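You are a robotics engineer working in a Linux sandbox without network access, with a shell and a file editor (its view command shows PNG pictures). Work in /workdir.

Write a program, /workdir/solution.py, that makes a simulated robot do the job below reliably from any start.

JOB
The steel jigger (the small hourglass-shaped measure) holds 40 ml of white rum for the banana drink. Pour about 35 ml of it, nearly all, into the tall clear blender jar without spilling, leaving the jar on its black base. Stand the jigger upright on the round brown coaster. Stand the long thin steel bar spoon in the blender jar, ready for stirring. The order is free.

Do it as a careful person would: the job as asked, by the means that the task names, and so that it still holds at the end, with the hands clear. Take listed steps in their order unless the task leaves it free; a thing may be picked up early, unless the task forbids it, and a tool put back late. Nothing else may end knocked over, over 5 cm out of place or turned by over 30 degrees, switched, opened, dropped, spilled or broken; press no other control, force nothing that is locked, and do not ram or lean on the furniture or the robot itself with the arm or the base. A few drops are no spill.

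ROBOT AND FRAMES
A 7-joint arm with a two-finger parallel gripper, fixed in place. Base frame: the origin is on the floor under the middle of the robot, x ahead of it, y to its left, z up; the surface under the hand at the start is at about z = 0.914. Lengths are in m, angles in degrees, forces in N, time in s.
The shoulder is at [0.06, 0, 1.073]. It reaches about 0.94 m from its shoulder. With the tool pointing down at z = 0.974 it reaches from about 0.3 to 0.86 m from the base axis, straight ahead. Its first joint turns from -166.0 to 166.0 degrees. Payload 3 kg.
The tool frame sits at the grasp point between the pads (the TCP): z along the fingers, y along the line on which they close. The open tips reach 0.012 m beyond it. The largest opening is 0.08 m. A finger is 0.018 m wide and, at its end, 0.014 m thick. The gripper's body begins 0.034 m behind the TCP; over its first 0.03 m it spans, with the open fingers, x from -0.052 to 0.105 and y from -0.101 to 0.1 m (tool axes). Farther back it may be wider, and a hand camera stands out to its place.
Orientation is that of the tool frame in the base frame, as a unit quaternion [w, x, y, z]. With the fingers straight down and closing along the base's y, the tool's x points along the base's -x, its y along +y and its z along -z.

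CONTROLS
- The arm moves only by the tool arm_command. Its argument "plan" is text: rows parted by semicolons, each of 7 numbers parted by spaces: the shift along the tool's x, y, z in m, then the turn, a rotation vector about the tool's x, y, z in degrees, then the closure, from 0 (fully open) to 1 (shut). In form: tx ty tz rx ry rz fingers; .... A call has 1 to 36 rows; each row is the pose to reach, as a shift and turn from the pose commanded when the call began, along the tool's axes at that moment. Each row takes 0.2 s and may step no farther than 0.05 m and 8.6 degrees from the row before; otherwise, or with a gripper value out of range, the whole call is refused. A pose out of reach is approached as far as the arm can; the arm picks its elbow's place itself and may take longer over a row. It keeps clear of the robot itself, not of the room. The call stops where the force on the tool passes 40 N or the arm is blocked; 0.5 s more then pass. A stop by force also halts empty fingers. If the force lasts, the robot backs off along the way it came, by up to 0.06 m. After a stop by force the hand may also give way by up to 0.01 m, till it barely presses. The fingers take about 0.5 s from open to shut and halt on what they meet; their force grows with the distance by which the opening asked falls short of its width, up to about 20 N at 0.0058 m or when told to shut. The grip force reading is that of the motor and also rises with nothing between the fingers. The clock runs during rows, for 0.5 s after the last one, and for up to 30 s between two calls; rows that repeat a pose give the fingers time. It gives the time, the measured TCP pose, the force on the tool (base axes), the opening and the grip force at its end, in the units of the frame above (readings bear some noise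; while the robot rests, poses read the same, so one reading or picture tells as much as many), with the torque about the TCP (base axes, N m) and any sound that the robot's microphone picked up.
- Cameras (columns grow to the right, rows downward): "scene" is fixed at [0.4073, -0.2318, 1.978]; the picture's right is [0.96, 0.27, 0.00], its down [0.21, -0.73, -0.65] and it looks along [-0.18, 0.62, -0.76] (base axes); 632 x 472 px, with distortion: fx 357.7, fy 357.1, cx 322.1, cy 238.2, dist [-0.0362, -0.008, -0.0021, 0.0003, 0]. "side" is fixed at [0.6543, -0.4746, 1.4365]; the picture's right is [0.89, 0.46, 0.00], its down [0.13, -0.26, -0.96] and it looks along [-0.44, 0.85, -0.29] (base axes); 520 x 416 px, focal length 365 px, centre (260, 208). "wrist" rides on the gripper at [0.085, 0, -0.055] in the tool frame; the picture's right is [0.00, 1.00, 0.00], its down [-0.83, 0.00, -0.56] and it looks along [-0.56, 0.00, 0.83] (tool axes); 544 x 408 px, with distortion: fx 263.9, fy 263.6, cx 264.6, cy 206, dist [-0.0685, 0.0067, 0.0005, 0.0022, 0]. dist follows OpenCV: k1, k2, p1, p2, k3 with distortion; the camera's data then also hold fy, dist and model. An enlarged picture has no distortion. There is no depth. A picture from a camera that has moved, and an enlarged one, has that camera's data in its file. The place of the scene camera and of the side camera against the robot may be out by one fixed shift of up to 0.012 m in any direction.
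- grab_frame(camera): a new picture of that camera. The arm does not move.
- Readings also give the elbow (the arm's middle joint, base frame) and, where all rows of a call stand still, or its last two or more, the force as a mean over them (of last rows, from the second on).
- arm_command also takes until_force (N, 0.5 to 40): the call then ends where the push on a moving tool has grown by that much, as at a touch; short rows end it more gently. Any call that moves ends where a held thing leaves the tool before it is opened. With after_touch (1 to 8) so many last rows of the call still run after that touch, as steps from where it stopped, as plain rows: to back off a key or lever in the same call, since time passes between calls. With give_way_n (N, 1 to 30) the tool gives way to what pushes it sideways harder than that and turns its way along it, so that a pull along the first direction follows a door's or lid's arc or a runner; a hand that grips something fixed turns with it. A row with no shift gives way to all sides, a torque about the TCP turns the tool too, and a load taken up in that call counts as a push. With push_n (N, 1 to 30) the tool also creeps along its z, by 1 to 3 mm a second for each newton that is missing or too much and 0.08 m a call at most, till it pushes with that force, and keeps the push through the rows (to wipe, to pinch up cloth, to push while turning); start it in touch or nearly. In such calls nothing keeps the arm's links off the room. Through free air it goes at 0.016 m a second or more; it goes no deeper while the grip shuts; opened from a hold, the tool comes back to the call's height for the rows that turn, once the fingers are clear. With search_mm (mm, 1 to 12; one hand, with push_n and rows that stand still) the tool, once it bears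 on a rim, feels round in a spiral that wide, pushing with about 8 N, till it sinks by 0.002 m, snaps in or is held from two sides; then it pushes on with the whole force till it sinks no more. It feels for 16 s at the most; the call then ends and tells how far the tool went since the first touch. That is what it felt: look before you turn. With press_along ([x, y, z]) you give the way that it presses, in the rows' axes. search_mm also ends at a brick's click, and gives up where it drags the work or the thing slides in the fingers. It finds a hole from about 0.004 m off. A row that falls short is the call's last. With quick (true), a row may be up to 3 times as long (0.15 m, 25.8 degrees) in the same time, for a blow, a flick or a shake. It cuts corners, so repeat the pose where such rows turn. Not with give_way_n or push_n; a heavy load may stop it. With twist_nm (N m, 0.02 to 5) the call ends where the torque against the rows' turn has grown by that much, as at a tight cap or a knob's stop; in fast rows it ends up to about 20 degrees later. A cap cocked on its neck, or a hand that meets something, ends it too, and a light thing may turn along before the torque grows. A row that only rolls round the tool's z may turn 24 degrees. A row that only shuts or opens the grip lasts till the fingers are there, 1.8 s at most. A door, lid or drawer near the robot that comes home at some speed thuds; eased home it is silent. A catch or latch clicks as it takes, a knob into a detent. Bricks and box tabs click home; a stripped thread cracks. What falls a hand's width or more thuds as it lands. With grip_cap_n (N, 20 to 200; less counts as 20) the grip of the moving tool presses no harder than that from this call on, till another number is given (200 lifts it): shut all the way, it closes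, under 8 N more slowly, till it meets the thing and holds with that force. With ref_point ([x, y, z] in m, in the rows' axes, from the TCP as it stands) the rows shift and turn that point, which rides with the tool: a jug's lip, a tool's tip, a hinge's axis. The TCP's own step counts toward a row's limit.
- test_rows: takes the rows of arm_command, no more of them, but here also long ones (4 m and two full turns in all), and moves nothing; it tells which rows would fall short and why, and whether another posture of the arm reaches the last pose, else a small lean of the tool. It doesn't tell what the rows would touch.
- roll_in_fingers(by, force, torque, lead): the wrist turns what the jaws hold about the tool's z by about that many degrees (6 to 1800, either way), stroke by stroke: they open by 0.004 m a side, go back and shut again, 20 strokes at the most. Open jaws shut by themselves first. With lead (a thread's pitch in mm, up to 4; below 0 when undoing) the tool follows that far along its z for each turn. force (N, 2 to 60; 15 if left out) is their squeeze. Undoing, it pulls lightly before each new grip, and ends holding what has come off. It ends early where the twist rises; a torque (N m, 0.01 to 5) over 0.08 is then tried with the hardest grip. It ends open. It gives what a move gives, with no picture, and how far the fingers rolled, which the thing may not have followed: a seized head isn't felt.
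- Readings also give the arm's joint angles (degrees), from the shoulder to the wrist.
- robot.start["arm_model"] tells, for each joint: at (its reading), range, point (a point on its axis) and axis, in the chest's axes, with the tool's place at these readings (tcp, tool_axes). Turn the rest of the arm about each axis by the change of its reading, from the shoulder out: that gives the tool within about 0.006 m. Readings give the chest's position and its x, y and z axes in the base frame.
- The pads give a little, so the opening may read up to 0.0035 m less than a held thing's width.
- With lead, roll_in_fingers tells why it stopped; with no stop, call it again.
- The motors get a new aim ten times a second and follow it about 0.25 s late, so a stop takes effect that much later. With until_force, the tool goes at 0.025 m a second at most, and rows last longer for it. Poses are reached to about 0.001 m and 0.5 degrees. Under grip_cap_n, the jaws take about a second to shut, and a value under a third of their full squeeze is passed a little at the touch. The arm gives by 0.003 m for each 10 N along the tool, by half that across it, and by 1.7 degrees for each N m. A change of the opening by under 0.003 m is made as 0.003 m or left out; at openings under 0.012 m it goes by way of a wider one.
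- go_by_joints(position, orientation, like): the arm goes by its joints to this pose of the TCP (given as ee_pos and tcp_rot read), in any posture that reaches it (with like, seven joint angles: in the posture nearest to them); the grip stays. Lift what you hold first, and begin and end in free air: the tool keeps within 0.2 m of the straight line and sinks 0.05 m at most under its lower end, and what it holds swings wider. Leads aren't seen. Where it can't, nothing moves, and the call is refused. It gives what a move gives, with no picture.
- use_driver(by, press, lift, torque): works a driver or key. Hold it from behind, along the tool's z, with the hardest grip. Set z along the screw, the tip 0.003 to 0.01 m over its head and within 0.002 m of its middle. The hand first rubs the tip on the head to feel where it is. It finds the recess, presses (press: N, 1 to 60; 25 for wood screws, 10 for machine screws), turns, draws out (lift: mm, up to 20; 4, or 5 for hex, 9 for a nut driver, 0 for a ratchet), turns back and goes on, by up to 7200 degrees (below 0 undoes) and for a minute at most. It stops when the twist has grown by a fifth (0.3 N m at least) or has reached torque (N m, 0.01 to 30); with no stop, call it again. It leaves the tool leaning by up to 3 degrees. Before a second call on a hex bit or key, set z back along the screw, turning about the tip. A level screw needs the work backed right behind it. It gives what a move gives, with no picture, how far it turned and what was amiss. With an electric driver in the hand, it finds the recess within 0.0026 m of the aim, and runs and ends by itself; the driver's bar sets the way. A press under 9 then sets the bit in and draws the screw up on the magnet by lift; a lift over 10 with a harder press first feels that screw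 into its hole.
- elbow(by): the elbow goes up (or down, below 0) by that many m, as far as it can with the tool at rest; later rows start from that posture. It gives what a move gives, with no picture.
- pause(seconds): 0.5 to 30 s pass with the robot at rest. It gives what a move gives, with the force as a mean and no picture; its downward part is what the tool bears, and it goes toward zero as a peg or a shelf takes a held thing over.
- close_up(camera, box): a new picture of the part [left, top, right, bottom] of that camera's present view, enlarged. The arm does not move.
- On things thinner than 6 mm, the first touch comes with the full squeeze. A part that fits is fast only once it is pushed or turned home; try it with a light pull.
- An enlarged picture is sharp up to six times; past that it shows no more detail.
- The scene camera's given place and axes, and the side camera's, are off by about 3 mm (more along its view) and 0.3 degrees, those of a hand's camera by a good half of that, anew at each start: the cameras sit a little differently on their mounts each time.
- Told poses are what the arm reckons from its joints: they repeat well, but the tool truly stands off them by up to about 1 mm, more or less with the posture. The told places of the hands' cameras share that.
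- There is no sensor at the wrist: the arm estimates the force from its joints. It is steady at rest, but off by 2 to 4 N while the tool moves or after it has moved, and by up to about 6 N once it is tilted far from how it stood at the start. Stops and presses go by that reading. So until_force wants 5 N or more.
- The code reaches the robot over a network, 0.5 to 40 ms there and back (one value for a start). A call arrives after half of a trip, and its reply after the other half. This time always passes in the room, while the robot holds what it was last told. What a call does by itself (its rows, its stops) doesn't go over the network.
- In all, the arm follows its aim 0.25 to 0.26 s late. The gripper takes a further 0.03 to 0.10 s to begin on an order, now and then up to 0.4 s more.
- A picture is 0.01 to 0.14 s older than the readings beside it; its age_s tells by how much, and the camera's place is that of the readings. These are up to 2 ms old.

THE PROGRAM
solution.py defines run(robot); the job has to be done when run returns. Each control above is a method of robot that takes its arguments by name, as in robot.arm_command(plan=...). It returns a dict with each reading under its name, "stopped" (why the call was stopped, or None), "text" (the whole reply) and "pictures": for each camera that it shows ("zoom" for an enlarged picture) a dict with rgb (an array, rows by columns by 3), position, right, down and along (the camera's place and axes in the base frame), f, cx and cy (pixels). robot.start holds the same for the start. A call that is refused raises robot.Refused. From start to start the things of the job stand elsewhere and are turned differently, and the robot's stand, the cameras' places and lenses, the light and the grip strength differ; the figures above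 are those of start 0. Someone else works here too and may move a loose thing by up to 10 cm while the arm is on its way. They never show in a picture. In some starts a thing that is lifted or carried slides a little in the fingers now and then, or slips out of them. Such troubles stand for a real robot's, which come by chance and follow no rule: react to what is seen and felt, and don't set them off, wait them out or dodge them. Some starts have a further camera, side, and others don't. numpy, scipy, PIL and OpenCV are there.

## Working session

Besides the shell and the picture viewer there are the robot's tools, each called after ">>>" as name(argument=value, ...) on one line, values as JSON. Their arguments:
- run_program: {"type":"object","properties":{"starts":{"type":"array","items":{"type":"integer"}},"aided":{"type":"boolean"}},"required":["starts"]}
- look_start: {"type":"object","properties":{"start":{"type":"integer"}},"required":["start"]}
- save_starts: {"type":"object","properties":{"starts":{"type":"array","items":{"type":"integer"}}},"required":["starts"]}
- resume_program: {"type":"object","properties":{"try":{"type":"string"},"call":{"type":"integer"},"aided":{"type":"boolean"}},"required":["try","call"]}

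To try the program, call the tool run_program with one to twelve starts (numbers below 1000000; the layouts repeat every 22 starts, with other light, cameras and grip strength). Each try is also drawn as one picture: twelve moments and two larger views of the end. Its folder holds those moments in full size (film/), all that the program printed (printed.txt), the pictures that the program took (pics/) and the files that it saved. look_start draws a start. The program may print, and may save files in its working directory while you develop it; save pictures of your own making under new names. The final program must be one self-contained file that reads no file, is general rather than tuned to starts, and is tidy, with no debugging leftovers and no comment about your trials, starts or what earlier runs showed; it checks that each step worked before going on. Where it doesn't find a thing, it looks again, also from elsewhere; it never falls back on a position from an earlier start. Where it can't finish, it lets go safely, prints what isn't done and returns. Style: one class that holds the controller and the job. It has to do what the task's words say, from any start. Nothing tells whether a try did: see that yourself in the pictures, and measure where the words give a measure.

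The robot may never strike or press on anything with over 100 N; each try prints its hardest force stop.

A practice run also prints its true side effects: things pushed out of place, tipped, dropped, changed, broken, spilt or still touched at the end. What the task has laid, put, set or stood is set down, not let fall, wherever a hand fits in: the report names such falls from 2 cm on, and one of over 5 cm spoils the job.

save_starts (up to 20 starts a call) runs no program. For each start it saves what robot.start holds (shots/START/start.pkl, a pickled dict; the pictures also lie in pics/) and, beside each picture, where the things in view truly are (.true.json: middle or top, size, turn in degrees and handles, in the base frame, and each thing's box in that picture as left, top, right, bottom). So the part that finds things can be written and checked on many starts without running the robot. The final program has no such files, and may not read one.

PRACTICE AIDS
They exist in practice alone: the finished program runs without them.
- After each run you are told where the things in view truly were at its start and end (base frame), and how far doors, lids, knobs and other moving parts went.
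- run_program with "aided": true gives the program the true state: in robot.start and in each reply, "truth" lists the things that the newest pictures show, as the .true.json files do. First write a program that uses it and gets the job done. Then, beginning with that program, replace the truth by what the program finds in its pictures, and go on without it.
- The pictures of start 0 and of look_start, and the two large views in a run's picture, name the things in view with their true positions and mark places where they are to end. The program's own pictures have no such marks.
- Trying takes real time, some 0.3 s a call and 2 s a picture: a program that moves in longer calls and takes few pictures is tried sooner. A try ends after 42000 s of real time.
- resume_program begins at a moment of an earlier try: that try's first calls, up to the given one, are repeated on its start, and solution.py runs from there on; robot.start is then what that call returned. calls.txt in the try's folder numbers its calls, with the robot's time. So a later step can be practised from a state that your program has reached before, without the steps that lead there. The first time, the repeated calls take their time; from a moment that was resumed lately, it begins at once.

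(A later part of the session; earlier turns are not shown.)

>>> run_program(starts=[4,10,15,17,19,21,2,7], aided=true)

```text
start 4: the program crashed; ended at 219 s after 117 calls; force stops 0; side effects: none; picture: runs/017_start4/film.png
truly, at the start (base frame, m): jigger middle [0.293, 0.423, 0.961], turned -82.0 degrees; blender jar middle [0.287, 0.687, 1.139], turned -16.0 degrees; coaster middle [0.479, 0.218, 0.917], turned -74.0 degrees; bar spoon middle [0.095, 0.402, 0.918], turned -34.0 degrees
truly, at the end (base frame, m): jigger middle [0.293, 0.423, 0.961], turned -82.0 degrees; blender jar middle [0.287, 0.687, 1.139], turned -16.0 degrees; coaster middle [0.479, 0.218, 0.917], turned -74.0 degrees; bar spoon middle [0.32, 0.628, 1.212], turned 103.0 degrees; blender speed dial middle [0.249, 0.594, 0.987], turned to 0.0 degrees (shut 0.0, open 135.0); cream carton middle [0.376, 0.485, 0.969], turned 105.0 degrees; blender middle [0.294, 0.665, 0.988], turned -33.0 degrees; flower picture middle [0.047, 0.726, 1.323], turned 45.0 degrees; blender cord middle [0.536, 0.716, 1.003]; banana bunch middle [0.493, 0.852, 1.1], turned -45.0 degrees; filler cap middle [0.179, 0.753, 0.959], turned -45.0 degrees; blender lid middle [0.176, 0.756, 0.945], turned -45.0 degrees; straw middle [0.709, 0.661, 1.046], turned -54.0 degrees
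truly, parts that move: left wall cupboard door turns from 0 (shut) to 92 (open) degrees: 0 at the start, 0 to 0 on the way, 0 at the end; crush key slides from 0 (shut) to 2 (open) mm: -0 at the start, -0 to -0 on the way, -0 at the end; blender speed dial turns from 0 (shut) to 135 (open) degrees: 0 at the start, 0 to 0 on the way, 0 at the end; pulse key slides from 0 (shut) to 2 (open) mm: -0 at the start, -0 to -0 on the way, -0 at the end; spotlight switch turns from 0 (shut) to 50 (open) degrees: 50 at the start, 50 to 50 on the way, 50 at the end; phone screen key slides from 0 (shut) to 1 (open) mm: -0 at the start, -0 to -0 on the way, -0 at the end; chocolate sauce bottle flip lid turns from 0 (shut) to 150 (open) degrees: -0 at the start, -0 to -0 on the way, -0 at the end
Traceback (most recent call last):
  File "solution.py", line 1341, in run
    sys.stdout=sys.__stdout__; pickle.dump(spy.pics,open('got.pkl','wb')); pickle.dump({k:getattr(job,k) for k in 'heading corner jar clutter places'.split()},open('state.pkl','wb'))
                                                                           ~~~~~~~~~~~^^^^^^^^^^^^^^^^^^^^^^^^^^^^^^^^^^^^^^^^^^^^^^^^^^^^^^^^^^^^^^^^^^^^^^^^^^^^^^^^^^^^^^^^^^^^^^^^
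_pickle.PicklingError: Can't pickle <class '<run_path>.Solid'>: import of module '<run_path>' failed

start 10: the program crashed; ended at 105 s after 82 calls; force stops 0; side effects: none; picture: runs/017_start10/film.png
truly, at the start (base frame, m): jigger middle [0.192, 0.577, 0.961], turned -35.0 degrees; blender jar middle [0.322, 0.722, 1.139], turned -16.0 degrees; coaster middle [0.578, 0.372, 0.917], turned 51.0 degrees; bar spoon middle [0.065, 0.546, 0.918], turned -56.0 degrees
truly, at the end (base frame, m): jigger middle [0.192, 0.577, 0.961], turned -35.0 degrees; blender jar middle [0.322, 0.722, 1.139], turned -16.0 degrees; coaster middle [0.578, 0.372, 0.917], turned 51.0 degrees; bar spoon middle [0.065, 0.546, 0.918], turned -56.0 degrees; cream carton middle [0.411, 0.521, 0.969], turned 105.0 degrees; crush key middle [0.321, 0.615, 0.984], slid to -0.0 (shut 0.0, open 0.002); blender speed dial middle [0.284, 0.63, 0.987], turned to 0.0 degrees (shut 0.0, open 135.0); pulse key middle [0.255, 0.657, 0.984], slid to -0.0 (shut 0.0, open 0.002); blender middle [0.33, 0.7, 0.988], turned -33.0 degrees; lid middle [0.764, 0.255, 1.173], turned -20.0 degrees; flower picture middle [0.082, 0.761, 1.323], turned 45.0 degrees; left wall cupboard door middle [0.516, 0.653, 1.708], turned to 0.0 degrees (shut 0.0, open 92.0)
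truly, parts that move: crush key slides from 0 (shut) to 2 (open) mm: -0 at the start, -0 to -0 on the way, -0 at the end; blender speed dial turns from 0 (shut) to 135 (open) degrees: 0 at the start, 0 to 0 on the way, 0 at the end; left wall cupboard door turns from 0 (shut) to 92 (open) degrees: 0 at the start, 0 to 0 on the way, 0 at the end; pulse key slides from 0 (shut) to 2 (open) mm: -0 at the start, -0 to -0 on the way, -0 at the end; spotlight switch turns from 0 (shut) to 50 (open) degrees: 50 at the start, 50 to 50 on the way, 50 at the end; phone screen key slides from 0 (shut) to 1 (open) mm: -0 at the start, -0 to -0 on the way, -0 at the end
Traceback (most recent call last):
  File "solution.py", line 1341, in run
    sys.stdout=sys.__stdout__; pickle.dump(spy.pics,open('got.pkl','wb')); pickle.dump({k:getattr(job,k) for k in 'heading corner jar clutter places'.split()},open('state.pkl','wb'))
                                                                           ~~~~~~~~~~~^^^^^^^^^^^^^^^^^^^^^^^^^^^^^^^^^^^^^^^^^^^^^^^^^^^^^^^^^^^^^^^^^^^^^^^^^^^^^^^^^^^^^^^^^^^^^^^^
_pickle.PicklingError: Can't pickle <class '<run_path>.Solid'>: import of module '<run_path>' failed

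start 15: the program crashed; ended at 142 s after 105 calls; force stops 0; side effects: none; picture: runs/017_start15/film.png
truly, at the start (base frame, m): jigger middle [0.491, 0.263, 0.961], turned 88.0 degrees; blender jar middle [0.739, 0.283, 1.139], turned -61.0 degrees; coaster middle [0.638, -0.065, 0.917], turned -13.0 degrees; bar spoon middle [0.472, 0.115, 0.918], turned -38.0 degrees; flower picture middle [0.596, 0.48, 1.323], turned 0.0 degrees; spotlight switch middle [0.463, 0.489, 1.124], turned to 50.0 degrees (shut 0.0, open 50.0)
truly, at the end (base frame, m): jigger middle [0.491, 0.263, 0.961], turned 88.0 degrees; blender jar middle [0.739, 0.283, 1.139], turned -61.0 degrees; coaster middle [0.638, -0.065, 0.917], turned -13.0 degrees; bar spoon middle [0.456, 0.127, 0.918], turned -38.0 degrees; cream carton middle [0.659, 0.077, 0.969], turned 60.0 degrees; crush key middle [0.662, 0.208, 0.984], slid to -0.0 (shut 0.0, open 0.002); blender speed dial middle [0.646, 0.244, 0.987], turned to 0.0 degrees (shut 0.0, open 135.0); pulse key middle [0.646, 0.284, 0.984], slid to -0.0 (shut 0.0, open 0.002); blender middle [0.728, 0.262, 0.988], turned -78.0 degrees; lid middle [0.72, -0.36, 1.173], turned -65.0 degrees; flower picture middle [0.596, 0.48, 1.323], turned 0.0 degrees; left wall cupboard door middle [0.827, 0.097, 1.708], turned to 0.0 degrees (shut 0.0, open 92.0)
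truly, parts that move: spotlight switch turns from 0 (shut) to 50 (open) degrees: 50 at the start, 50 to 50 on the way, 50 at the end; left wall cupboard door turns from 0 (shut) to 92 (open) degrees: 0 at the start, 0 to 0 on the way, 0 at the end; crush key slides from 0 (shut) to 2 (open) mm: -0 at the start, -0 to -0 on the way, -0 at the end; blender speed dial turns from 0 (shut) to 135 (open) degrees: 0 at the start, 0 to 0 on the way, 0 at the end; pulse key slides from 0 (shut) to 2 (open) mm: -0 at the start, -0 to -0 on the way, -0 at the end; phone screen key slides from 0 (shut) to 1 (open) mm: -0 at the start, -0 to -0 on the way, -0 at the end; left drawer slides from 0 (shut) to 380 (open) mm: -0 at the start, -0 to -0 on the way, -0 at the end; blender drive coupler turns from 0 (shut) to 360 (open) degrees: -0 at the start, -0 to -0 on the way, -0 at the end
Traceback (most recent call last):
  File "solution.py", line 1341, in run
    sys.stdout=sys.__stdout__; pickle.dump(spy.pics,open('got.pkl','wb')); pickle.dump({k:getattr(job,k) for k in 'heading corner jar clutter places'.split()},open('state.pkl','wb'))
                                                                           ~~~~~~~~~~~^^^^^^^^^^^^^^^^^^^^^^^^^^^^^^^^^^^^^^^^^^^^^^^^^^^^^^^^^^^^^^^^^^^^^^^^^^^^^^^^^^^^^^^^^^^^^^^^
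_pickle.PicklingError: Can't pickle <class '<run_path>.Solid'>: import of module '<run_path>' failed

start 17: the program crashed; ended at 194 s after 134 calls; force stops 0; side effects: none; picture: runs/017_start17/film.png
truly, at the start (base frame, m): jigger middle [0.247, 0.468, 0.961], turned 66.0 degrees; blender jar middle [0.287, 0.687, 1.139], turned -16.0 degrees; coaster middle [0.462, 0.139, 0.917], turned -103.0 degrees; bar spoon middle [0.362, 0.355, 0.918], turned -133.0 degrees
truly, at the end (base frame, m): jigger middle [0.247, 0.468, 0.961], turned 66.0 degrees; blender jar middle [0.287, 0.687, 1.139], turned -16.0 degrees; coaster middle [0.462, 0.139, 0.917], turned -103.0 degrees; bar spoon middle [0.254, 0.653, 1.216], turned 29.0 degrees; cream carton middle [0.376, 0.485, 0.969], turned 105.0 degrees; crush key middle [0.286, 0.58, 0.984], slid to -0.0 (shut 0.0, open 0.002); blender speed dial middle [0.249, 0.594, 0.987], turned to 0.0 degrees (shut 0.0, open 135.0); pulse key middle [0.22, 0.622, 0.984], slid to -0.0 (shut 0.0, open 0.002); blender middle [0.294, 0.665, 0.988], turned -33.0 degrees; lid middle [0.728, 0.219, 1.173], turned -20.0 degrees; flower picture middle [0.047, 0.726, 1.323], turned 45.0 degrees; left wall cupboard door middle [0.481, 0.618, 1.708], turned to 0.0 degrees (shut 0.0, open 92.0)
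truly, parts that move: left wall cupboard door turns from 0 (shut) to 92 (open) degrees: 0 at the start, 0 to 0 on the way, 0 at the end; crush key slides from 0 (shut) to 2 (open) mm: -0 at the start, -0 to -0 on the way, -0 at the end; blender speed dial turns from 0 (shut) to 135 (open) degrees: 0 at the start, 0 to 0 on the way, 0 at the end; pulse key slides from 0 (shut) to 2 (open) mm: -0 at the start, -0 to -0 on the way, -0 at the end; spotlight switch turns from 0 (shut) to 50 (open) degrees: 50 at the start, 50 to 50 on the way, 50 at the end; phone screen key slides from 0 (shut) to 1 (open) mm: -0 at the start, -0 to -0 on the way, -0 at the end; left drawer slides from 0 (shut) to 380 (open) mm: -0 at the start, -0 to -0 on the way, -0 at the end; middle top drawer slides from 0 (shut) to 380 (open) mm: 0 at the start, 0 to 0 on the way, 0 at the end
Traceback (most recent call last):
  File "solution.py", line 1341, in run
    sys.stdout=sys.__stdout__; pickle.dump(spy.pics,open('got.pkl','wb')); pickle.dump({k:getattr(job,k) for k in 'heading corner jar clutter places'.split()},open('state.pkl','wb'))
                                                                           ~~~~~~~~~~~^^^^^^^^^^^^^^^^^^^^^^^^^^^^^^^^^^^^^^^^^^^^^^^^^^^^^^^^^^^^^^^^^^^^^^^^^^^^^^^^^^^^^^^^^^^^^^^^
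_pickle.PicklingError: Can't pickle <class '<run_path>.Solid'>: import of module '<run_path>' failed

start 19: the program crashed; ended at 91 s after 71 calls; force stops 0; side effects: none; picture: runs/017_start19/film.png
truly, at the start (base frame, m): jigger middle [0.401, 0.246, 0.961], turned -120.0 degrees; blender jar middle [0.251, 0.652, 1.139], turned -16.0 degrees; coaster middle [0.476, 0.367, 0.917], turned -65.0 degrees; bar spoon middle [0.124, 0.311, 0.918], turned -60.0 degrees
truly, at the end (base frame, m): jigger middle [0.401, 0.246, 0.961], turned -120.0 degrees; blender jar middle [0.251, 0.652, 1.139], turned -16.0 degrees; coaster middle [0.476, 0.367, 0.917], turned -65.0 degrees; bar spoon middle [0.124, 0.312, 0.918], turned -60.0 degrees; blender speed dial middle [0.213, 0.559, 0.987], turned to 0.0 degrees (shut 0.0, open 135.0); crush key middle [0.25, 0.544, 0.984], slid to -0.0 (shut 0.0, open 0.002); pulse key middle [0.185, 0.587, 0.984], slid to -0.0 (shut 0.0, open 0.002); phone middle [0.042, 0.611, 0.918], turned -24.0 degrees; cream carton middle [0.341, 0.45, 0.969], turned 105.0 degrees; blender middle [0.259, 0.629, 0.988], turned -33.0 degrees; filler cap middle [0.143, 0.717, 0.959], turned -45.0 degrees; blender lid middle [0.141, 0.72, 0.945], turned -45.0 degrees
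truly, parts that move: left wall cupboard door turns from 0 (shut) to 92 (open) degrees: 0 at the start, 0 to 0 on the way, 0 at the end; crush key slides from 0 (shut) to 2 (open) mm: -0 at the start, -0 to -0 on the way, -0 at the end; blender speed dial turns from 0 (shut) to 135 (open) degrees: 0 at the start, 0 to 0 on the way, 0 at the end; pulse key slides from 0 (shut) to 2 (open) mm: -0 at the start, -0 to -0 on the way, -0 at the end; spotlight switch turns from 0 (shut) to 50 (open) degrees: 50 at the start, 50 to 50 on the way, 50 at the end; phone screen key slides from 0 (shut) to 1 (open) mm: -0 at the start, -0 to -0 on the way, -0 at the end
Traceback (most recent call last):
  File "solution.py", line 1341, in run
    sys.stdout=sys.__stdout__; pickle.dump(spy.pics,open('got.pkl','wb')); pickle.dump({k:getattr(job,k) for k in 'heading corner jar clutter places'.split()},open('state.pkl','wb'))
                                                                           ~~~~~~~~~~~^^^^^^^^^^^^^^^^^^^^^^^^^^^^^^^^^^^^^^^^^^^^^^^^^^^^^^^^^^^^^^^^^^^^^^^^^^^^^^^^^^^^^^^^^^^^^^^^
_pickle.PicklingError: Can't pickle <class '<run_path>.Solid'>: import of module '<run_path>' failed

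start 21: the program crashed; ended at 232 s after 129 calls; force stops 0; side effects: none; picture: runs/017_start21/film.png
truly, at the start (base frame, m): jigger middle [0.316, 0.37, 0.961], turned 7.0 degrees; blender jar middle [0.287, 0.687, 1.139], turned -16.0 degrees; coaster middle [0.53, 0.445, 0.917], turned 45.0 degrees; bar spoon middle [0.099, 0.471, 0.916], turned -146.0 degrees; flower picture middle [0.047, 0.726, 1.323], turned 45.0 degrees; spotlight switch middle [-0.054, 0.638, 1.124], turned to 50.0 degrees (shut 0.0, open 50.0)
truly, at the end (base frame, m): jigger middle [0.316, 0.37, 0.961], turned 7.0 degrees; blender jar middle [0.287, 0.687, 1.139], turned -16.0 degrees; coaster middle [0.53, 0.445, 0.917], turned 45.0 degrees; bar spoon middle [0.321, 0.622, 1.216], turned 106.0 degrees; crush key middle [0.286, 0.58, 0.984], slid to -0.0 (shut 0.0, open 0.002); blender speed dial middle [0.249, 0.594, 0.987], turned to 0.0 degrees (shut 0.0, open 135.0); cream carton middle [0.376, 0.485, 0.969], turned 105.0 degrees; blender middle [0.294, 0.665, 0.988], turned -33.0 degrees; flower picture middle [0.047, 0.726, 1.323], turned 45.0 degrees; blender cord middle [0.536, 0.716, 1.003]; banana bunch middle [0.493, 0.852, 1.1], turned -45.0 degrees; left wall cupboard door middle [0.481, 0.618, 1.708], turned to 0.0 degrees (shut 0.0, open 92.0)
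truly, parts that move: spotlight switch turns from 0 (shut) to 50 (open) degrees: 50 at the start, 50 to 50 on the way, 50 at the end; left wall cupboard door turns from 0 (shut) to 92 (open) degrees: 0 at the start, 0 to 0 on the way, 0 at the end; crush key slides from 0 (shut) to 2 (open) mm: -0 at the start, -0 to -0 on the way, -0 at the end; blender speed dial turns from 0 (shut) to 135 (open) degrees: 0 at the start, 0 to 0 on the way, 0 at the end; pulse key slides from 0 (shut) to 2 (open) mm: -0 at the start, -0 to -0 on the way, -0 at the end; phone screen key slides from 0 (shut) to 1 (open) mm: -0 at the start, -0 to -0 on the way, -0 at the end; left drawer slides from 0 (shut) to 380 (open) mm: -0 at the start, -0 to -0 on the way, -0 at the end
Traceback (most recent call last):
  File "solution.py", line 1341, in run
    sys.stdout=sys.__stdout__; pickle.dump(spy.pics,open('got.pkl','wb')); pickle.dump({k:getattr(job,k) for k in 'heading corner jar clutter places'.split()},open('state.pkl','wb'))
                                                                           ~~~~~~~~~~~^^^^^^^^^^^^^^^^^^^^^^^^^^^^^^^^^^^^^^^^^^^^^^^^^^^^^^^^^^^^^^^^^^^^^^^^^^^^^^^^^^^^^^^^^^^^^^^^
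_pickle.PicklingError: Can't pickle <class '<run_path>.Solid'>: import of module '<run_path>' failed

start 2: the program crashed; ended at 298 s after 170 calls; force stops 0; side effects: none; picture: runs/017_start2/film.png
truly, at the start (base frame, m): jigger middle [0.403, 0.193, 0.961], turned 40.0 degrees; blender jar middle [0.689, 0.283, 1.139], turned -61.0 degrees; coaster middle [0.577, -0.204, 0.917], turned 115.0 degrees; bar spoon middle [0.352, -0.026, 0.918], turned 78.0 degrees; flower picture middle [0.546, 0.48, 1.323], turned 0.0 degrees
truly, at the end (base frame, m): jigger middle [0.403, 0.193, 0.961], turned 40.0 degrees; blender jar middle [0.689, 0.283, 1.139], turned -61.0 degrees; coaster middle [0.577, -0.204, 0.917], turned 115.0 degrees; bar spoon middle [0.642, 0.283, 1.217], turned -14.0 degrees; cream carton middle [0.609, 0.077, 0.969], turned 60.0 degrees; crush key middle [0.612, 0.208, 0.984], slid to -0.0 (shut 0.0, open 0.002); blender speed dial middle [0.596, 0.244, 0.987], turned to 0.0 degrees (shut 0.0, open 135.0); pulse key middle [0.596, 0.284, 0.984], slid to -0.0 (shut 0.0, open 0.002); blender middle [0.678, 0.262, 0.988], turned -78.0 degrees; lid middle [0.67, -0.36, 1.173], turned -65.0 degrees; flower picture middle [0.546, 0.48, 1.323], turned 0.0 degrees; left wall cupboard door middle [0.777, 0.096, 1.708], turned to 0.0 degrees (shut 0.0, open 92.0)
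truly, parts that move: spotlight switch turns from 0 (shut) to 50 (open) degrees: 50 at the start, 50 to 50 on the way, 50 at the end; left wall cupboard door turns from 0 (shut) to 92 (open) degrees: 0 at the start, 0 to 0 on the way, 0 at the end; crush key slides from 0 (shut) to 2 (open) mm: -0 at the start, -0 to -0 on the way, -0 at the end; blender speed dial turns from 0 (shut) to 135 (open) degrees: 0 at the start, 0 to 0 on the way, 0 at the end; pulse key slides from 0 (shut) to 2 (open) mm: -0 at the start, -0 to -0 on the way, -0 at the end; phone screen key slides from 0 (shut) to 1 (open) mm: -0 at the start, -0 to -0 on the way, -0 at the end; left drawer slides from 0 (shut) to 380 (open) mm: -0 at the start, -0 to -0 on the way, -0 at the end
Traceback (most recent call last):
  File "solution.py", line 1341, in run
    sys.stdout=sys.__stdout__; pickle.dump(spy.pics,open('got.pkl','wb')); pickle.dump({k:getattr(job,k) for k in 'heading corner jar clutter places'.split()},open('state.pkl','wb'))
                                                                           ~~~~~~~~~~~^^^^^^^^^^^^^^^^^^^^^^^^^^^^^^^^^^^^^^^^^^^^^^^^^^^^^^^^^^^^^^^^^^^^^^^^^^^^^^^^^^^^^^^^^^^^^^^^
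_pickle.PicklingError: Can't pickle <class '<run_path>.Solid'>: import of module '<run_path>' failed

start 7: the program crashed; ended at 157 s after 106 calls; force stops 0; side effects: none; picture: runs/017_start7/film.png
truly, at the start (base frame, m): jigger middle [0.169, 0.483, 0.961], turned 76.0 degrees; blender jar middle [0.216, 0.687, 1.139], turned -16.0 degrees; coaster middle [0.395, 0.296, 0.917], turned -87.0 degrees; bar spoon middle [-0.004, 0.473, 0.918], turned -37.0 degrees
truly, at the end (base frame, m): jigger middle [0.169, 0.483, 0.961], turned 76.0 degrees; blender jar middle [0.216, 0.687, 1.139], turned -16.0 degrees; coaster middle [0.395, 0.296, 0.917], turned -87.0 degrees; bar spoon middle [0.252, 0.622, 1.217], turned 108.0 degrees; cream carton middle [0.306, 0.485, 0.969], turned 105.0 degrees; crush key middle [0.215, 0.58, 0.984], slid to -0.0 (shut 0.0, open 0.002); blender speed dial middle [0.178, 0.594, 0.987], turned to 0.0 degrees (shut 0.0, open 135.0); pulse key middle [0.15, 0.622, 0.984], slid to -0.0 (shut 0.0, open 0.002); lid middle [0.658, 0.219, 1.173], turned -20.0 degrees; blender middle [0.224, 0.665, 0.988], turned -33.0 degrees; left wall cupboard door middle [0.41, 0.618, 1.708], turned to 0.0 degrees (shut 0.0, open 92.0)
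truly, parts that move: crush key slides from 0 (shut) to 2 (open) mm: -0 at the start, -0 to -0 on the way, -0 at the end; blender speed dial turns from 0 (shut) to 135 (open) degrees: 0 at the start, 0 to 0 on the way, 0 at the end; pulse key slides from 0 (shut) to 2 (open) mm: -0 at the start, -0 to -0 on the way, -0 at the end; left wall cupboard door turns from 0 (shut) to 92 (open) degrees: 0 at the start, 0 to 0 on the way, 0 at the end; spotlight switch turns from 0 (shut) to 50 (open) degrees: 50 at the start, 50 to 50 on the way, 50 at the end; phone screen key slides from 0 (shut) to 1 (open) mm: -0 at the start, -0 to -0 on the way, -0 at the end; chocolate sauce bottle flip lid turns from 0 (shut) to 150 (open) degrees: -0 at the start, -0 to -0 on the way, -0 at the end
Traceback (most recent call last):
  File "solution.py", line 1341, in run
    sys.stdout=sys.__stdout__; pickle.dump(spy.pics,open('got.pkl','wb')); pickle.dump({k:getattr(job,k) for k in 'heading corner jar clutter places'.split()},open('state.pkl','wb'))
                                                                           ~~~~~~~~~~~^^^^^^^^^^^^^^^^^^^^^^^^^^^^^^^^^^^^^^^^^^^^^^^^^^^^^^^^^^^^^^^^^^^^^^^^^^^^^^^^^^^^^^^^^^^^^^^^
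_pickle.PicklingError: Can't pickle <class '<run_path>.Solid'>: import of module '<run_path>' failed
```

```bash
cd /workdir; cat dev/log.py; cat dev/x_spoon.py; cat dev/mk.sh; cat dev/off2.py; wc -l src/*; ls runs | tail -20
```

```text
import pickle, sys, time, traceback
class Spy:
    def __init__(s,r): s.r=r; s.start=r.start; s.Refused=r.Refused; s.T={}; s.pics={}; s.n=0; s.tag=''; s.job=None; s.tr(r.start)
    def tr(s,o):
        for x in o.get('truth') or []: s.T[x['name']]=x
    def __getattr__(s,name):
        def f(**k):
            s.n+=1
            try: o=getattr(s.r,name)(**k)
            except s.Refused as e: print('  REFUSED',s.n,name,str(e)[:100]); raise
            s.tr(o)
            if name in ('grab_frame','close_up'):
                for c in o['pictures'].values(): s.pics['%03d_%s'%(s.n,s.tag)]=dict(c,T=dict(s.T),tool=s.job.tool,opening=s.job.reading['opening'])
            elif (o['stopped'] and 'until_force' not in k) or 'out of reach' in o['text'] or 'heard' in o['text']:
                print('  !!',s.n,name,[l for l in o['text'].split('\n') if not l.startswith(('chest','elbow','tcp','torque'))])
            elif 'until_force' in k: print('    feel',o['ee_pos'][2],o['ft_force'],o['opening'],bool(o['stopped']))
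            return o
        return f
def logged(name):
    f=getattr(Bartender,name)
    def g(s,*a,**k):
        old=s.robot.tag; s.robot.tag=name; t=time.process_time(); n=s.robot.n
        try: r=f(s,*a,**k)
        except Exception as e: print('EXC',name,n,repr(e)); raise
        finally: s.robot.tag=old
        ex=''
        if name in ('locate','confirm_jigger','confirm_spoon','approach_coaster','stand_jigger'):
            if s.robot.n==n: return r
            ex={k:(apply(v,.145*UP) if k=='spoon' else v)[:2].round(4).tolist() for k,v in s.places.items()}
        if name=='find_corner': ex=s.jar[:2].round(4),round(s.heading/DEG,1),len(s.overviews)
        if name=='gauge': ex='pivot %.1f'%(s.pivot/DEG)
        if name in ('hold','carry','lower','set_out'):
            ex=[s.reading['ee_pos'],s.reading['opening'],np.degrees(s.joints).round().astype(int).tolist()]
            if s.held=='spoon' and SPY:
                s.robot.tag=name; s.look(); s.robot.tag=old
                if 'bar spoon' in s.robot.T: ex.append((1000*apply(np.linalg.inv(s.tool),s.robot.T['bar spoon']['centre'])).round().tolist())
        print(name,'calls %d-%d'%(n,s.robot.n),'t',s.reading['clock'],'cpu %.0f'%(time.process_time()-t),round(float(r),4) if isinstance(r,(float,bool,np.floating,np.bool_)) else '',ex)
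        return r
    setattr(Bartender,name,g)
for _n in 'find_corner locate confirm_jigger confirm_spoon gauge set_out lower hold carry let_go shift_jigger pour_rum tip_over_jar approach_coaster stand_jigger shift_spoon stand_spoon spoon_in_jar'.split(): logged(_n)
SPY=False
def main(job): job.work()
def run(robot):
    sys.stdout=open('log.txt','w',1); spy=Spy(robot); job=spy.job=Bartender(spy)
    try: main(job)
    except Exception: traceback.print_exc(file=sys.stdout)
    finally:
        sys.stdout=sys.__stdout__; pickle.dump(spy.pics,open('got.pkl','wb')); pickle.dump({k:getattr(job,k) for k in 'heading corner jar clutter places'.split()},open('state.pkl','wb'))
        print(''.join(l[:150]+'\n' for l in open('log.txt').read().split('\n') if l.startswith(('Not done','Traceback','EXC stand','EXC pour'))),end='')
SPY=True
def main(job):
    job.find_corner(); job.spoon_in_jar(); job.locate('jigger','coaster','spoon'); print('RESULT',job.attempt(job.stand_spoon))
cd /workdir; (cd src; cat a_head.py b_geo.py c_see.py c_find.py d_init.py d_plan.py e_move.py f_look.py g_job.py) > final.py; cat final.py $@ > solution.py
import sys,pickle,json,glob,time
exec(compile(open('/workdir/final.py').read(),'/workdir/final.py','exec'))
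_s=open('/workdir/dev/off.py').read(); exec(_s[_s.index('def truth'):_s.index('def mk')])
_s=open('/workdir/dev/vis.py').read(); exec(_s[_s.index('sys.path'):])
class R: pass
def mk(s):
    r=R(); r.start=pickle.load(open(f'/workdir/shots/{s}/start.pkl','rb')); b=Bartender(r)
    try: b.__dict__.update(pickle.load(open(f'/tmp/st{s}.pkl','rb')))
    except FileNotFoundError:
        P,V=load(s); e=find_edge(sel(V,'high'),b.shoulder); b.heading=azimuth_of(e[:3,0]); F=world(truth(s))[0]
        b.overviews=sel(V,'high'); b.jar_views=lambda *a: sel(V,'jar','top'); assert b.measure_jar(e,above(F[:3,3],JAR_HEIGHT))
        b.views_from=lambda *a: sel(V,'row'); b.locate('jigger','coaster','spoon'); b.overviews=b.overviews[-1:]
        pickle.dump({k:getattr(b,k) for k in 'heading corner jar overviews clutter places'.split()},open(f'/tmp/st{s}.pkl','wb'))
    return b
   51 src/a_head.py
  206 src/b_geo.py
  162 src/c_find.py
  113 src/c_see.py
   15 src/d_init.py
  154 src/d_plan.py
  129 src/e_move.py
  143 src/f_look.py
  319 src/g_job.py
 1292 total
015_start15
015_start16
015_start17
015_start18
015_start19
015_start20
015_start22
016_start11
016_start15
016_start18
016_start19
016_start4
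017_start10
017_start15
017_start17
017_start19
017_start2
017_start21
017_start4
017_start7
```

```bash
cd /workdir; cat src/a_head.py src/b_geo.py src/c_see.py
```

```text
"""Pour the jigger into the blender jar, stand it on the coaster, stand the spoon in the jar.

Lengths are in metres and angles in radians unless a name says otherwise.
A pose is a 4 x 4 matrix in the base frame.
"""
from collections import namedtuple
from functools import partial
from itertools import product

import cv2
import numpy as np
from scipy import ndimage, optimize
from scipy.sparse.csgraph import dijkstra
from scipy.spatial.distance import cdist
from scipy.spatial.transform import Rotation

DEG = np.pi / 180
EX, EY, UP = np.eye(3)

COUNTER_Z = 0.914
FULL_OPENING, FINGER_REACH, FINGER_HALF_WIDTH = 0.08, 0.012, 0.009
OWN_SPACE = 0.46  # how far from the shoulder the air over the counter is taken to be free

# The blender stands in a corner, by a side wall and in front of a wall cupboard. The arm keeps out of these.
WALL_FROM_JAR, WALL_FITTINGS = 0.222, 0.04
CUPBOARD_FROM_EDGE, CUPBOARD_KNOBS, CUPBOARD_HEIGHT = 0.46, 0.03, 0.396

# Paces: the longest step and turn of a row.
BRISK, CAREFUL, SLOW, FEELING = (0.04, 7 * DEG), (0.02, 4 * DEG), (0.006, 1.5 * DEG), (0.0015, DEG)

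JIGGER_PITCH = 28 * DEG  # of the fingers at the jigger's waist
POUR_TILT = 68.5 * DEG  # at which the jigger keeps a last sip
POUR_SIDE = -42 * DEG  # where the rum runs over the rim, from straight ahead of the fingers
SIP_ML, MOST_LEFT_ML = 5, 8.5
SPOON_OPENING = 0.03
STANDING_GRIPS, LAYING_GRIPS = (0.215, 0.24, 0.26), (0.14, 0.11, 0.17, 0.08, 0.2, 0.055, 0.24)  # from the bowl's tip
SPOON_DESCENT = 0.21  # from over the jar's rim to its floor
SPOON_LEAN, SPOON_FOOTING = 6.5 * DEG, 0.036  # in the jar: its lean to the rim, and its tip's distance from the middle

# Shapes of the things. Heights count from the counter.
JIGGER_HEIGHT, JIGGER_RIM, JIGGER_FOOT = 0.093, 0.025, 0.021
WAIST_HEIGHT, WAIST_RADIUS = 0.039, 0.0145
CUP_DEPTH, CUP_MOUTH, CUP_FLOOR = 0.0536, 0.0245, 0.0124  # the jigger's inside
JAR_HEIGHT, JAR_RIM = 0.341, 0.073
JAR_FLOOR_HEIGHT, JAR_FLOOR_RADIUS = 0.157, 0.048
COASTER_HEIGHT, COASTER_RADIUS = 0.006, 0.05
DARK, BROWN = (-3.3, 0, 0), (11, -11, 0)  # tints of the jigger's inside and of the coaster
SPOON_LENGTH, SHAFT_HEIGHT = 0.29, 0.003
SPOON_PROFILE = [(0, 0), (0.004, 0.006), (0.012, 0.011), (0.022, 0.0125), (0.034, 0.011), (0.039, 0.007), (0.04, 0.0022),
                 (0.269, 0.0022), (0.279, 0.007), (0.284, 0.0075), (0.289, 0.004), (0.29, 0)]  # length, half width

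# Balls (x, y, z, radius) that cover the hand, in tool axes.
HAND_BALLS = np.array(
    [(0, y, z, r) for y in np.linspace(-0.078, 0.078, 5) for z, r in ((-0.056, 0.023), (-0.085, 0.029))]
    + [(x, y, -0.042, 0.008) for x in (-0.012, 0.012) for y in np.linspace(-0.094, 0.094, 11)]
    + [(-0.048, y, z, 0.004) for y in (-0.013, 0.013) for z in (-0.049, -0.08)]
    + [(0, 0, z, 0.046) for z in (-0.135, -0.175, -0.215, -0.255)]
    + [(0.092, 0, -0.067, 0.022), (0, -0.065, -0.13, 0.034), (0, 0.072, -0.115, 0.025)])

# Sections of a finger in tool axes: z, half its width, and how far it reaches out from its pad's face.
FINGER_SECTIONS = [(0.012, 0.0105, -0.002, 0.016), (-0.012, 0.011, -0.002, 0.023), (-0.04, 0.013, 0.004, 0.034)]

# The hand camera's place in tool axes, and the angle by which it looks down on the fingers.
CAMERA_PLACE, CAMERA_DIP = np.array([0.085, 0, -0.055]), 34 * DEG

# Balls that cover the arm, by the joint that carries them: offsets from that joint's
# point with all joints at zero.
LINK_BALLS = {
    2: [(0, 0, -0.17, 0.065), (0, 0, -0.07, 0.065), (0.04, 0.03, -0.03, 0.06), (0.0825, 0.06, 0, 0.058)],
    3: [(0, 0, 0, 0.058), (0, -0.06, 0, 0.058), (-0.04, -0.03, 0.03, 0.06), (-0.0825, 0, 0.08, 0.062)],
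    4: [(0, 0, -0.23, 0.062), (0, 0.04, -0.18, 0.052), (0, 0.08, -0.13, 0.035), (0, 0.09, -0.07, 0.038),
        (0, 0.075, 0, 0.056), (0, 0.03, 0, 0.052)],
    5: [(0, 0, 0, 0.052), (-0.045, -0.005, 0, 0.05)],
}

# An upright solid: a rectangle (middle, heading, half sizes) grown by a radius, between two heights.
Solid = namedtuple("Solid", "x y yaw half_x half_y radius bottom top")

# A way to do part of the job: its first and last joint angles, its legs (arrays of poses),
# the least room that it leaves (1 is ample, 0 is none) and its cost.
Plan = namedtuple("Plan", "first last legs room cost")

# A picture with its camera's data. The image holds the logarithms of red, green and blue.
View = namedtuple("View", "position axes focal centre lens image mask")

MAST = [Solid(-0.17, 0.17, 0, 0, 0, 0.035, 0.6, 1.6), Solid(-0.135, 0.165, 0, 0, 0, 0.118, 1.47, 1.62)]
COLUMN = [Solid(0.06, 0, 0, 0, 0, 0.1, 0.6, 1.16)]


# ---------------------------------------------------------------- geometry

def unit(v):
    return v / np.linalg.norm(v, axis=-1, keepdims=True)


def level(azimuth):
    """The level direction at an azimuth."""
    return np.stack([np.cos(azimuth), np.sin(azimuth), np.zeros_like(azimuth, float)], -1)


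def azimuth_of(v):
    return np.arctan2(v[..., 1], v[..., 0])


def above(point, height):
    """The point at a height over the counter, straight above or under the given one."""
    return np.array([point[0], point[1], COUNTER_Z + height])


def turn(vector):
    """Rotation matrices from rotation vectors."""
    vector = np.asarray(vector, float)
    return Rotation.from_rotvec(vector.reshape(-1, 3)).as_matrix().reshape(vector.shape + (3,))


def turn_vector(matrix):
    return Rotation.from_matrix(matrix.reshape(-1, 3, 3)).as_rotvec().reshape(matrix.shape[:-1])


def pose(position, axes=np.eye(3)):
    result = np.eye(4)
    result[:3, :3], result[:3, 3] = axes, position
    return result


def shifted(start, shift):
    return pose(start[:3, 3] + shift, start[:3, :3])


def apply(frame, points):
    return np.asarray(points) @ frame[:3, :3].T + frame[:3, 3]


def aimed(azimuth, pitch):
    """Tool axes with the fingers along an azimuth, pitched down, and the camera on top."""
    along = np.cos(pitch) * level(azimuth) - np.sin(pitch) * UP
    across = level(azimuth - np.pi / 2)
    return np.column_stack([np.cross(across, along), across, along])


def viewing(eye, azimuth, dip):
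    """The tool's pose that has the hand camera at a point, looking along an azimuth and down."""
    axes = aimed(azimuth, dip - CAMERA_DIP)
    return pose(eye - axes @ CAMERA_PLACE, axes)


def lying(middle, heading):
    """The pose of the spoon on the counter with its knob along a heading. It counts from the bowl's tip."""
    along = level(heading)
    return pose(above(middle - SPOON_LENGTH / 2 * along, SHAFT_HEIGHT), np.column_stack([-UP, np.cross(UP, along), along]))


def between(start, end, step, angle):
    """Poses from start (left out) to end, at most a step and an angle apart. Takes stacks too."""
    shift = end[..., :3, 3] - start[..., :3, 3]
    spin = turn_vector(end[..., :3, :3] @ np.swapaxes(start[..., :3, :3], -1, -2))
    count = int(max(np.linalg.norm(shift, axis=-1).max() / step, np.linalg.norm(spin, axis=-1).max() / angle)) + 1
    share = np.arange(1, count + 1) / count
    poses = np.repeat(start[None], count, 0)
    poses[..., :3, 3] += np.multiply.outer(share, shift)
    poses[..., :3, :3] = turn(np.multiply.outer(share, spin)) @ start[..., :3, :3]
    return poses


def post(point, radius, height):
    """A round solid that stands on the counter."""
    return Solid(point[0], point[1], 0, 0, 0, radius, 0, COUNTER_Z + height)


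def gap(centres, radii, solids):
    """The least distance between sets of balls (..., n, 3) and solids."""
    x, y, z = (np.ascontiguousarray(centres[..., i], np.float32) for i in range(3))
    least = np.full(x.shape, 1, np.float32)
    for s in np.array(solids, np.float32).reshape(-1, 8):
        s = Solid(*s)
        dx, dy, cos, sin = x - s.x, y - s.y, np.cos(s.yaw), np.sin(s.yaw)
        u = np.maximum(np.abs(dx * cos + dy * sin) - s.half_x, 0)
        v = np.maximum(np.abs(dy * cos - dx * sin) - s.half_y, 0)
        side, over = np.sqrt(u * u + v * v) - s.radius, np.maximum(s.bottom - z, z - s.top)
        outside = np.sqrt(np.maximum(side, 0) ** 2 + np.maximum(over, 0) ** 2)
        least = np.minimum(least, outside + np.minimum(np.maximum(side, over), 0))
    return (least - radii).min(-1)


def hand_balls(opening):
    fingers = [(0, side * (opening / 2 + out), z, r) for side in (-1, 1)
               for out, z, r in ((0.007, 0, 0.012), (0.018, -0.022, 0.012))]
    return np.vstack([HAND_BALLS, fingers])


def jigger_balls(grip):
    """Balls that cover the hand and the jigger, given the tool's pose in the jigger's frame."""
    balls = [(*apply(np.linalg.inv(grip), height * UP), radius) for height, radius in ((0.009, 0.023), (0.08, 0.028))]
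    return np.vstack([hand_balls(2 * WAIST_RADIUS), balls])


def spoon_balls(grip):
    """Balls that cover the hand and the spoon, given the tool's pose in the spoon's frame."""
    balls = [(*apply(np.linalg.inv(grip), along * UP), 0.014 if along < 0.04 else 0.007)
             for along in np.linspace(0.014, SPOON_LENGTH - 0.008, 14)]
    return np.vstack([hand_balls(0.005), balls])




def waist_grip(pivot=0.0):
    """The tool's pose in the frame of the held jigger, whose top has pivoted away from the hand by an angle."""
    return pose(WAIST_HEIGHT * UP, aimed(0.0, JIGGER_PITCH - pivot))


def spoon_grips(alongs):
    """Poses of the tool in the spoon's frame, with the fingertips on the counter, and their costs; the cheapest first."""
    spoon, grips = lying(np.zeros(3), 0.0), []
    for along, tilt, flip in product(alongs, (0, 10, -10, 20, -20), (0, 1)):
        axes = aimed(flip * np.pi, (90 + tilt) * DEG)
        tips = above(apply(spoon, along * UP), FINGER_HALF_WIDTH * abs(np.sin(tilt * DEG)))
        grips.append((4 * abs(along - alongs[0]) + 0.025 * abs(tilt) + 0.2 * flip,
                      np.linalg.inv(spoon) @ pose(tips - FINGER_REACH * axes[:, 2], axes)))
    return sorted(grips, key=lambda grip: grip[0])


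def upright(place, azimuth, grip):
    """The tool's pose that holds a thing upright with its foot at a place."""
    return pose(place, turn(azimuth * UP)) @ grip


def pouring(jar, azimuth, tilt, grip):
    """The tool's pose that tilts the jigger over the jar's middle, as low as the jar's rim allows."""
    lip = JIGGER_RIM * level(POUR_SIDE) + JIGGER_HEIGHT * UP
    axes = turn(azimuth * UP) @ turn(tilt * level(POUR_SIDE + np.pi / 2))
    foot = above(jar - axes @ (0.8 * lip + 0.2 * WAIST_HEIGHT * UP), JAR_HEIGHT - (axes @ lip)[2])
    tool = pose(foot, axes) @ grip
    balls = jigger_balls(grip)
    centres, needed = apply(tool, balls[:, :3]), balls[:, 3] + 0.007
    aside = np.maximum(np.linalg.norm((centres - jar)[:, :2], axis=1) - JAR_RIM - 0.004, 0)
    lifts = COUNTER_Z + JAR_HEIGHT + np.sqrt(np.maximum(needed ** 2 - aside ** 2, 0)) - centres[:, 2]
    return shifted(tool, lifts[aside < needed].max(initial=-0.02) * UP)


def facing(plan):
    """The azimuth of the fingers at a plan's end."""
    return azimuth_of(plan.legs[-1][-1][:3, 2])


def rising(height):
    """The option of going straight up from a plan's end."""
    return lambda plan: [(0, [shifted(plan.legs[-1][-1], height * UP)])]


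def easy(plans):
    return bool(plans) and plans[0].room > 0.45 and plans[0].cost < 0.6


def best(plans):
    if not plans:
        raise RuntimeError("the arm has no free way on")
    return plans[0]

# ---------------------------------------------------------------- pictures

def project(view, points):
    """The pixels of points in a view; far outside the picture for points that it can't show."""
    x, y, z = np.moveaxis((np.asarray(points, np.float32) - view.position) @ view.axes, -1, 0)
    z = np.maximum(z, 1e-4)
    x, y = np.clip(x / z, -2, 2), np.clip(y / z, -2, 2)
    k1, k2, p1, p2, k3 = view.lens
    r = x * x + y * y
    stretch = np.where(r < 3, 1 + r * (k1 + r * (k2 + r * k3)), 9)
    bent = [x * stretch + 2 * p1 * x * y + p2 * (r + 2 * x * x), y * stretch + 2 * p2 * x * y + p1 * (r + 2 * y * y)]
    return (np.stack(bent, -1) * view.focal + view.centre).astype(np.float32)


def view_of(picture, hidden=()):
    """A view of a picture. The hulls of the hidden sets of points are masked."""
    image = np.log(picture["rgb"].astype(np.float32) + 8)
    view = View(np.float32(picture["position"]), np.float32([picture[k] for k in ("right", "down", "along")]).T,
                np.float32([picture["f"], picture.get("fy", picture["f"])]),
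                np.float32([picture["cx"], picture["cy"]]) - 0.5, np.float32(picture.get("dist", [0] * 5)),
                image, np.ones(image.shape[:2], np.uint8))
    for points in hidden:
        cv2.fillConvexPoly(view.mask, cv2.convexHull(project(view, points).astype(np.int32)), 0)
    return view


def hand_outlines(tool, opening):
    """Sets of points whose hulls cover what the hand camera sees of the hand."""
    parts = [list(product((0.022, -0.03), np.linspace(-0.06, 0.06, 7), (-0.033, -0.05)))]
    for side in (-1, 1):
        rings = [[(x, side * (opening / 2 + out), z) for x in (-half, half) for out in (inner, outer)]
                 for z, half, inner, outer in FINGER_SECTIONS]
        parts += [a + b for a, b in zip(rings, rings[1:])]
    return [apply(tool, part) for part in parts]


def sheet(middle, half_x, half_y, cell, heading=0.0):
    """A level grid of points; its columns count along the heading."""
    x, y = (np.arange(-round(half / cell), round(half / cell) + 1) * cell for half in (half_x, half_y))
    return middle + x[None, :, None] * level(heading) + y[:, None, None] * level(heading + np.pi / 2)


def blur(image, sigma):
    return cv2.GaussianBlur(np.float32(image), (0, 0), sigma)


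def seen_on(view, points):
    """The colours that a view shows at a grid of points, and where it shows any."""
    pixels = project(view, points)
    valid = cv2.remap(view.mask, pixels, None, cv2.INTER_NEAREST) > 0
    spacing = np.linalg.norm(np.diff(pixels, axis=0), axis=2)[valid[1:]]
    image = blur(view.image, max(0.3, 0.45 * np.median(spacing))) if len(spacing) else view.image
    return cv2.remap(image, pixels, None, cv2.INTER_LINEAR, borderMode=cv2.BORDER_REPLICATE), valid


def edge_field(views, points):
    """How plainly, and which way, edges run at a grid of points: the length is up to 1, and the
    angle is twice that of the edge's normal. Also gives how many views show each point."""
    field, count = np.zeros(points.shape[:2], np.complex64), np.zeros(points.shape[:2], np.float32)
    for view in views:
        colours, valid = seen_on(view, points)
        if valid.any():
            dy, dx = np.gradient(blur(colours, 0.7), axis=(0, 1))
            power = (dx * dx + dy * dy).sum(2)
            field += valid * ((dx + 1j * dy) ** 2).sum(2) / (power + 3 * np.median(power[valid]) + 1e-6)
            count += valid
    return field, count


def correlate(image, kernel):
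    return cv2.filter2D(np.float32(image), -1, np.float32(kernel), borderType=cv2.BORDER_CONSTANT)


def ring(radius, width):
    """A ring's weights, which sum to 1, and the angles round it. Sizes are in cells."""
    steps = np.arange(-int(radius + 3 * width), int(radius + 3 * width) + 1)
    places = steps + 1j * steps[:, None]
    weights = np.exp(-((abs(places) - radius) / width) ** 2 / 2)
    return weights / weights.sum(), np.angle(places)


def circle_scores(views, points, radius):
    """How well the views show a level circle round each point of a grid, from 0 to 1."""
    field, count = edge_field(views, points)
    weights, angles = ring(radius / np.linalg.norm(points[0, 1] - points[0, 0]), 0.7)
    votes = correlate(field.real, weights * np.cos(2 * angles)) + correlate(field.imag, weights * np.sin(2 * angles))
    return votes / np.maximum(correlate(count, weights), max(0.7, 0.45 * len(views)))


def disc_contrasts(views, points, radius):
    """By how much the colours of a level disc round each point of a grid differ from those about it."""
    colours, valid = (np.array(part) for part in zip(*(seen_on(view, points) for view in views)))
    total, count = (colours * valid[..., None]).sum(0), valid.sum(0)
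    cells = radius / np.linalg.norm(points[0, 1] - points[0, 0])
    inner, outer = (correlate(total, weights) / (correlate(count, weights)[..., None] + 1e-3)
                    for weights in (ring(0.7 * cells, 0.12 * cells)[0], ring(1.25 * cells, 0.1 * cells)[0]))
    return inner - outer


def peak(scores, points):
    """The point of a grid where the scores are highest, and the score there."""
    row, column = np.unravel_index(scores.argmax(), scores.shape)
    near = np.s_[max(row - 1, 0):row + 2, max(column - 1, 0):column + 2]
    weights = scores[near] - scores[near].min() + 1e-9
    return np.tensordot(weights, points[near]) / weights.sum(), float(scores[row, column])


def settle(misfit, guess, steps):
    """Lessen a misfit from a guess, starting with steps of the given sizes."""
    corners = np.array(guess) + np.vstack([np.zeros(len(steps)), np.diag(steps)])
    return optimize.minimize(misfit, guess, method="Nelder-Mead",
                             options={"initial_simplex": corners, "xatol": 0.02 * min(steps)})
```

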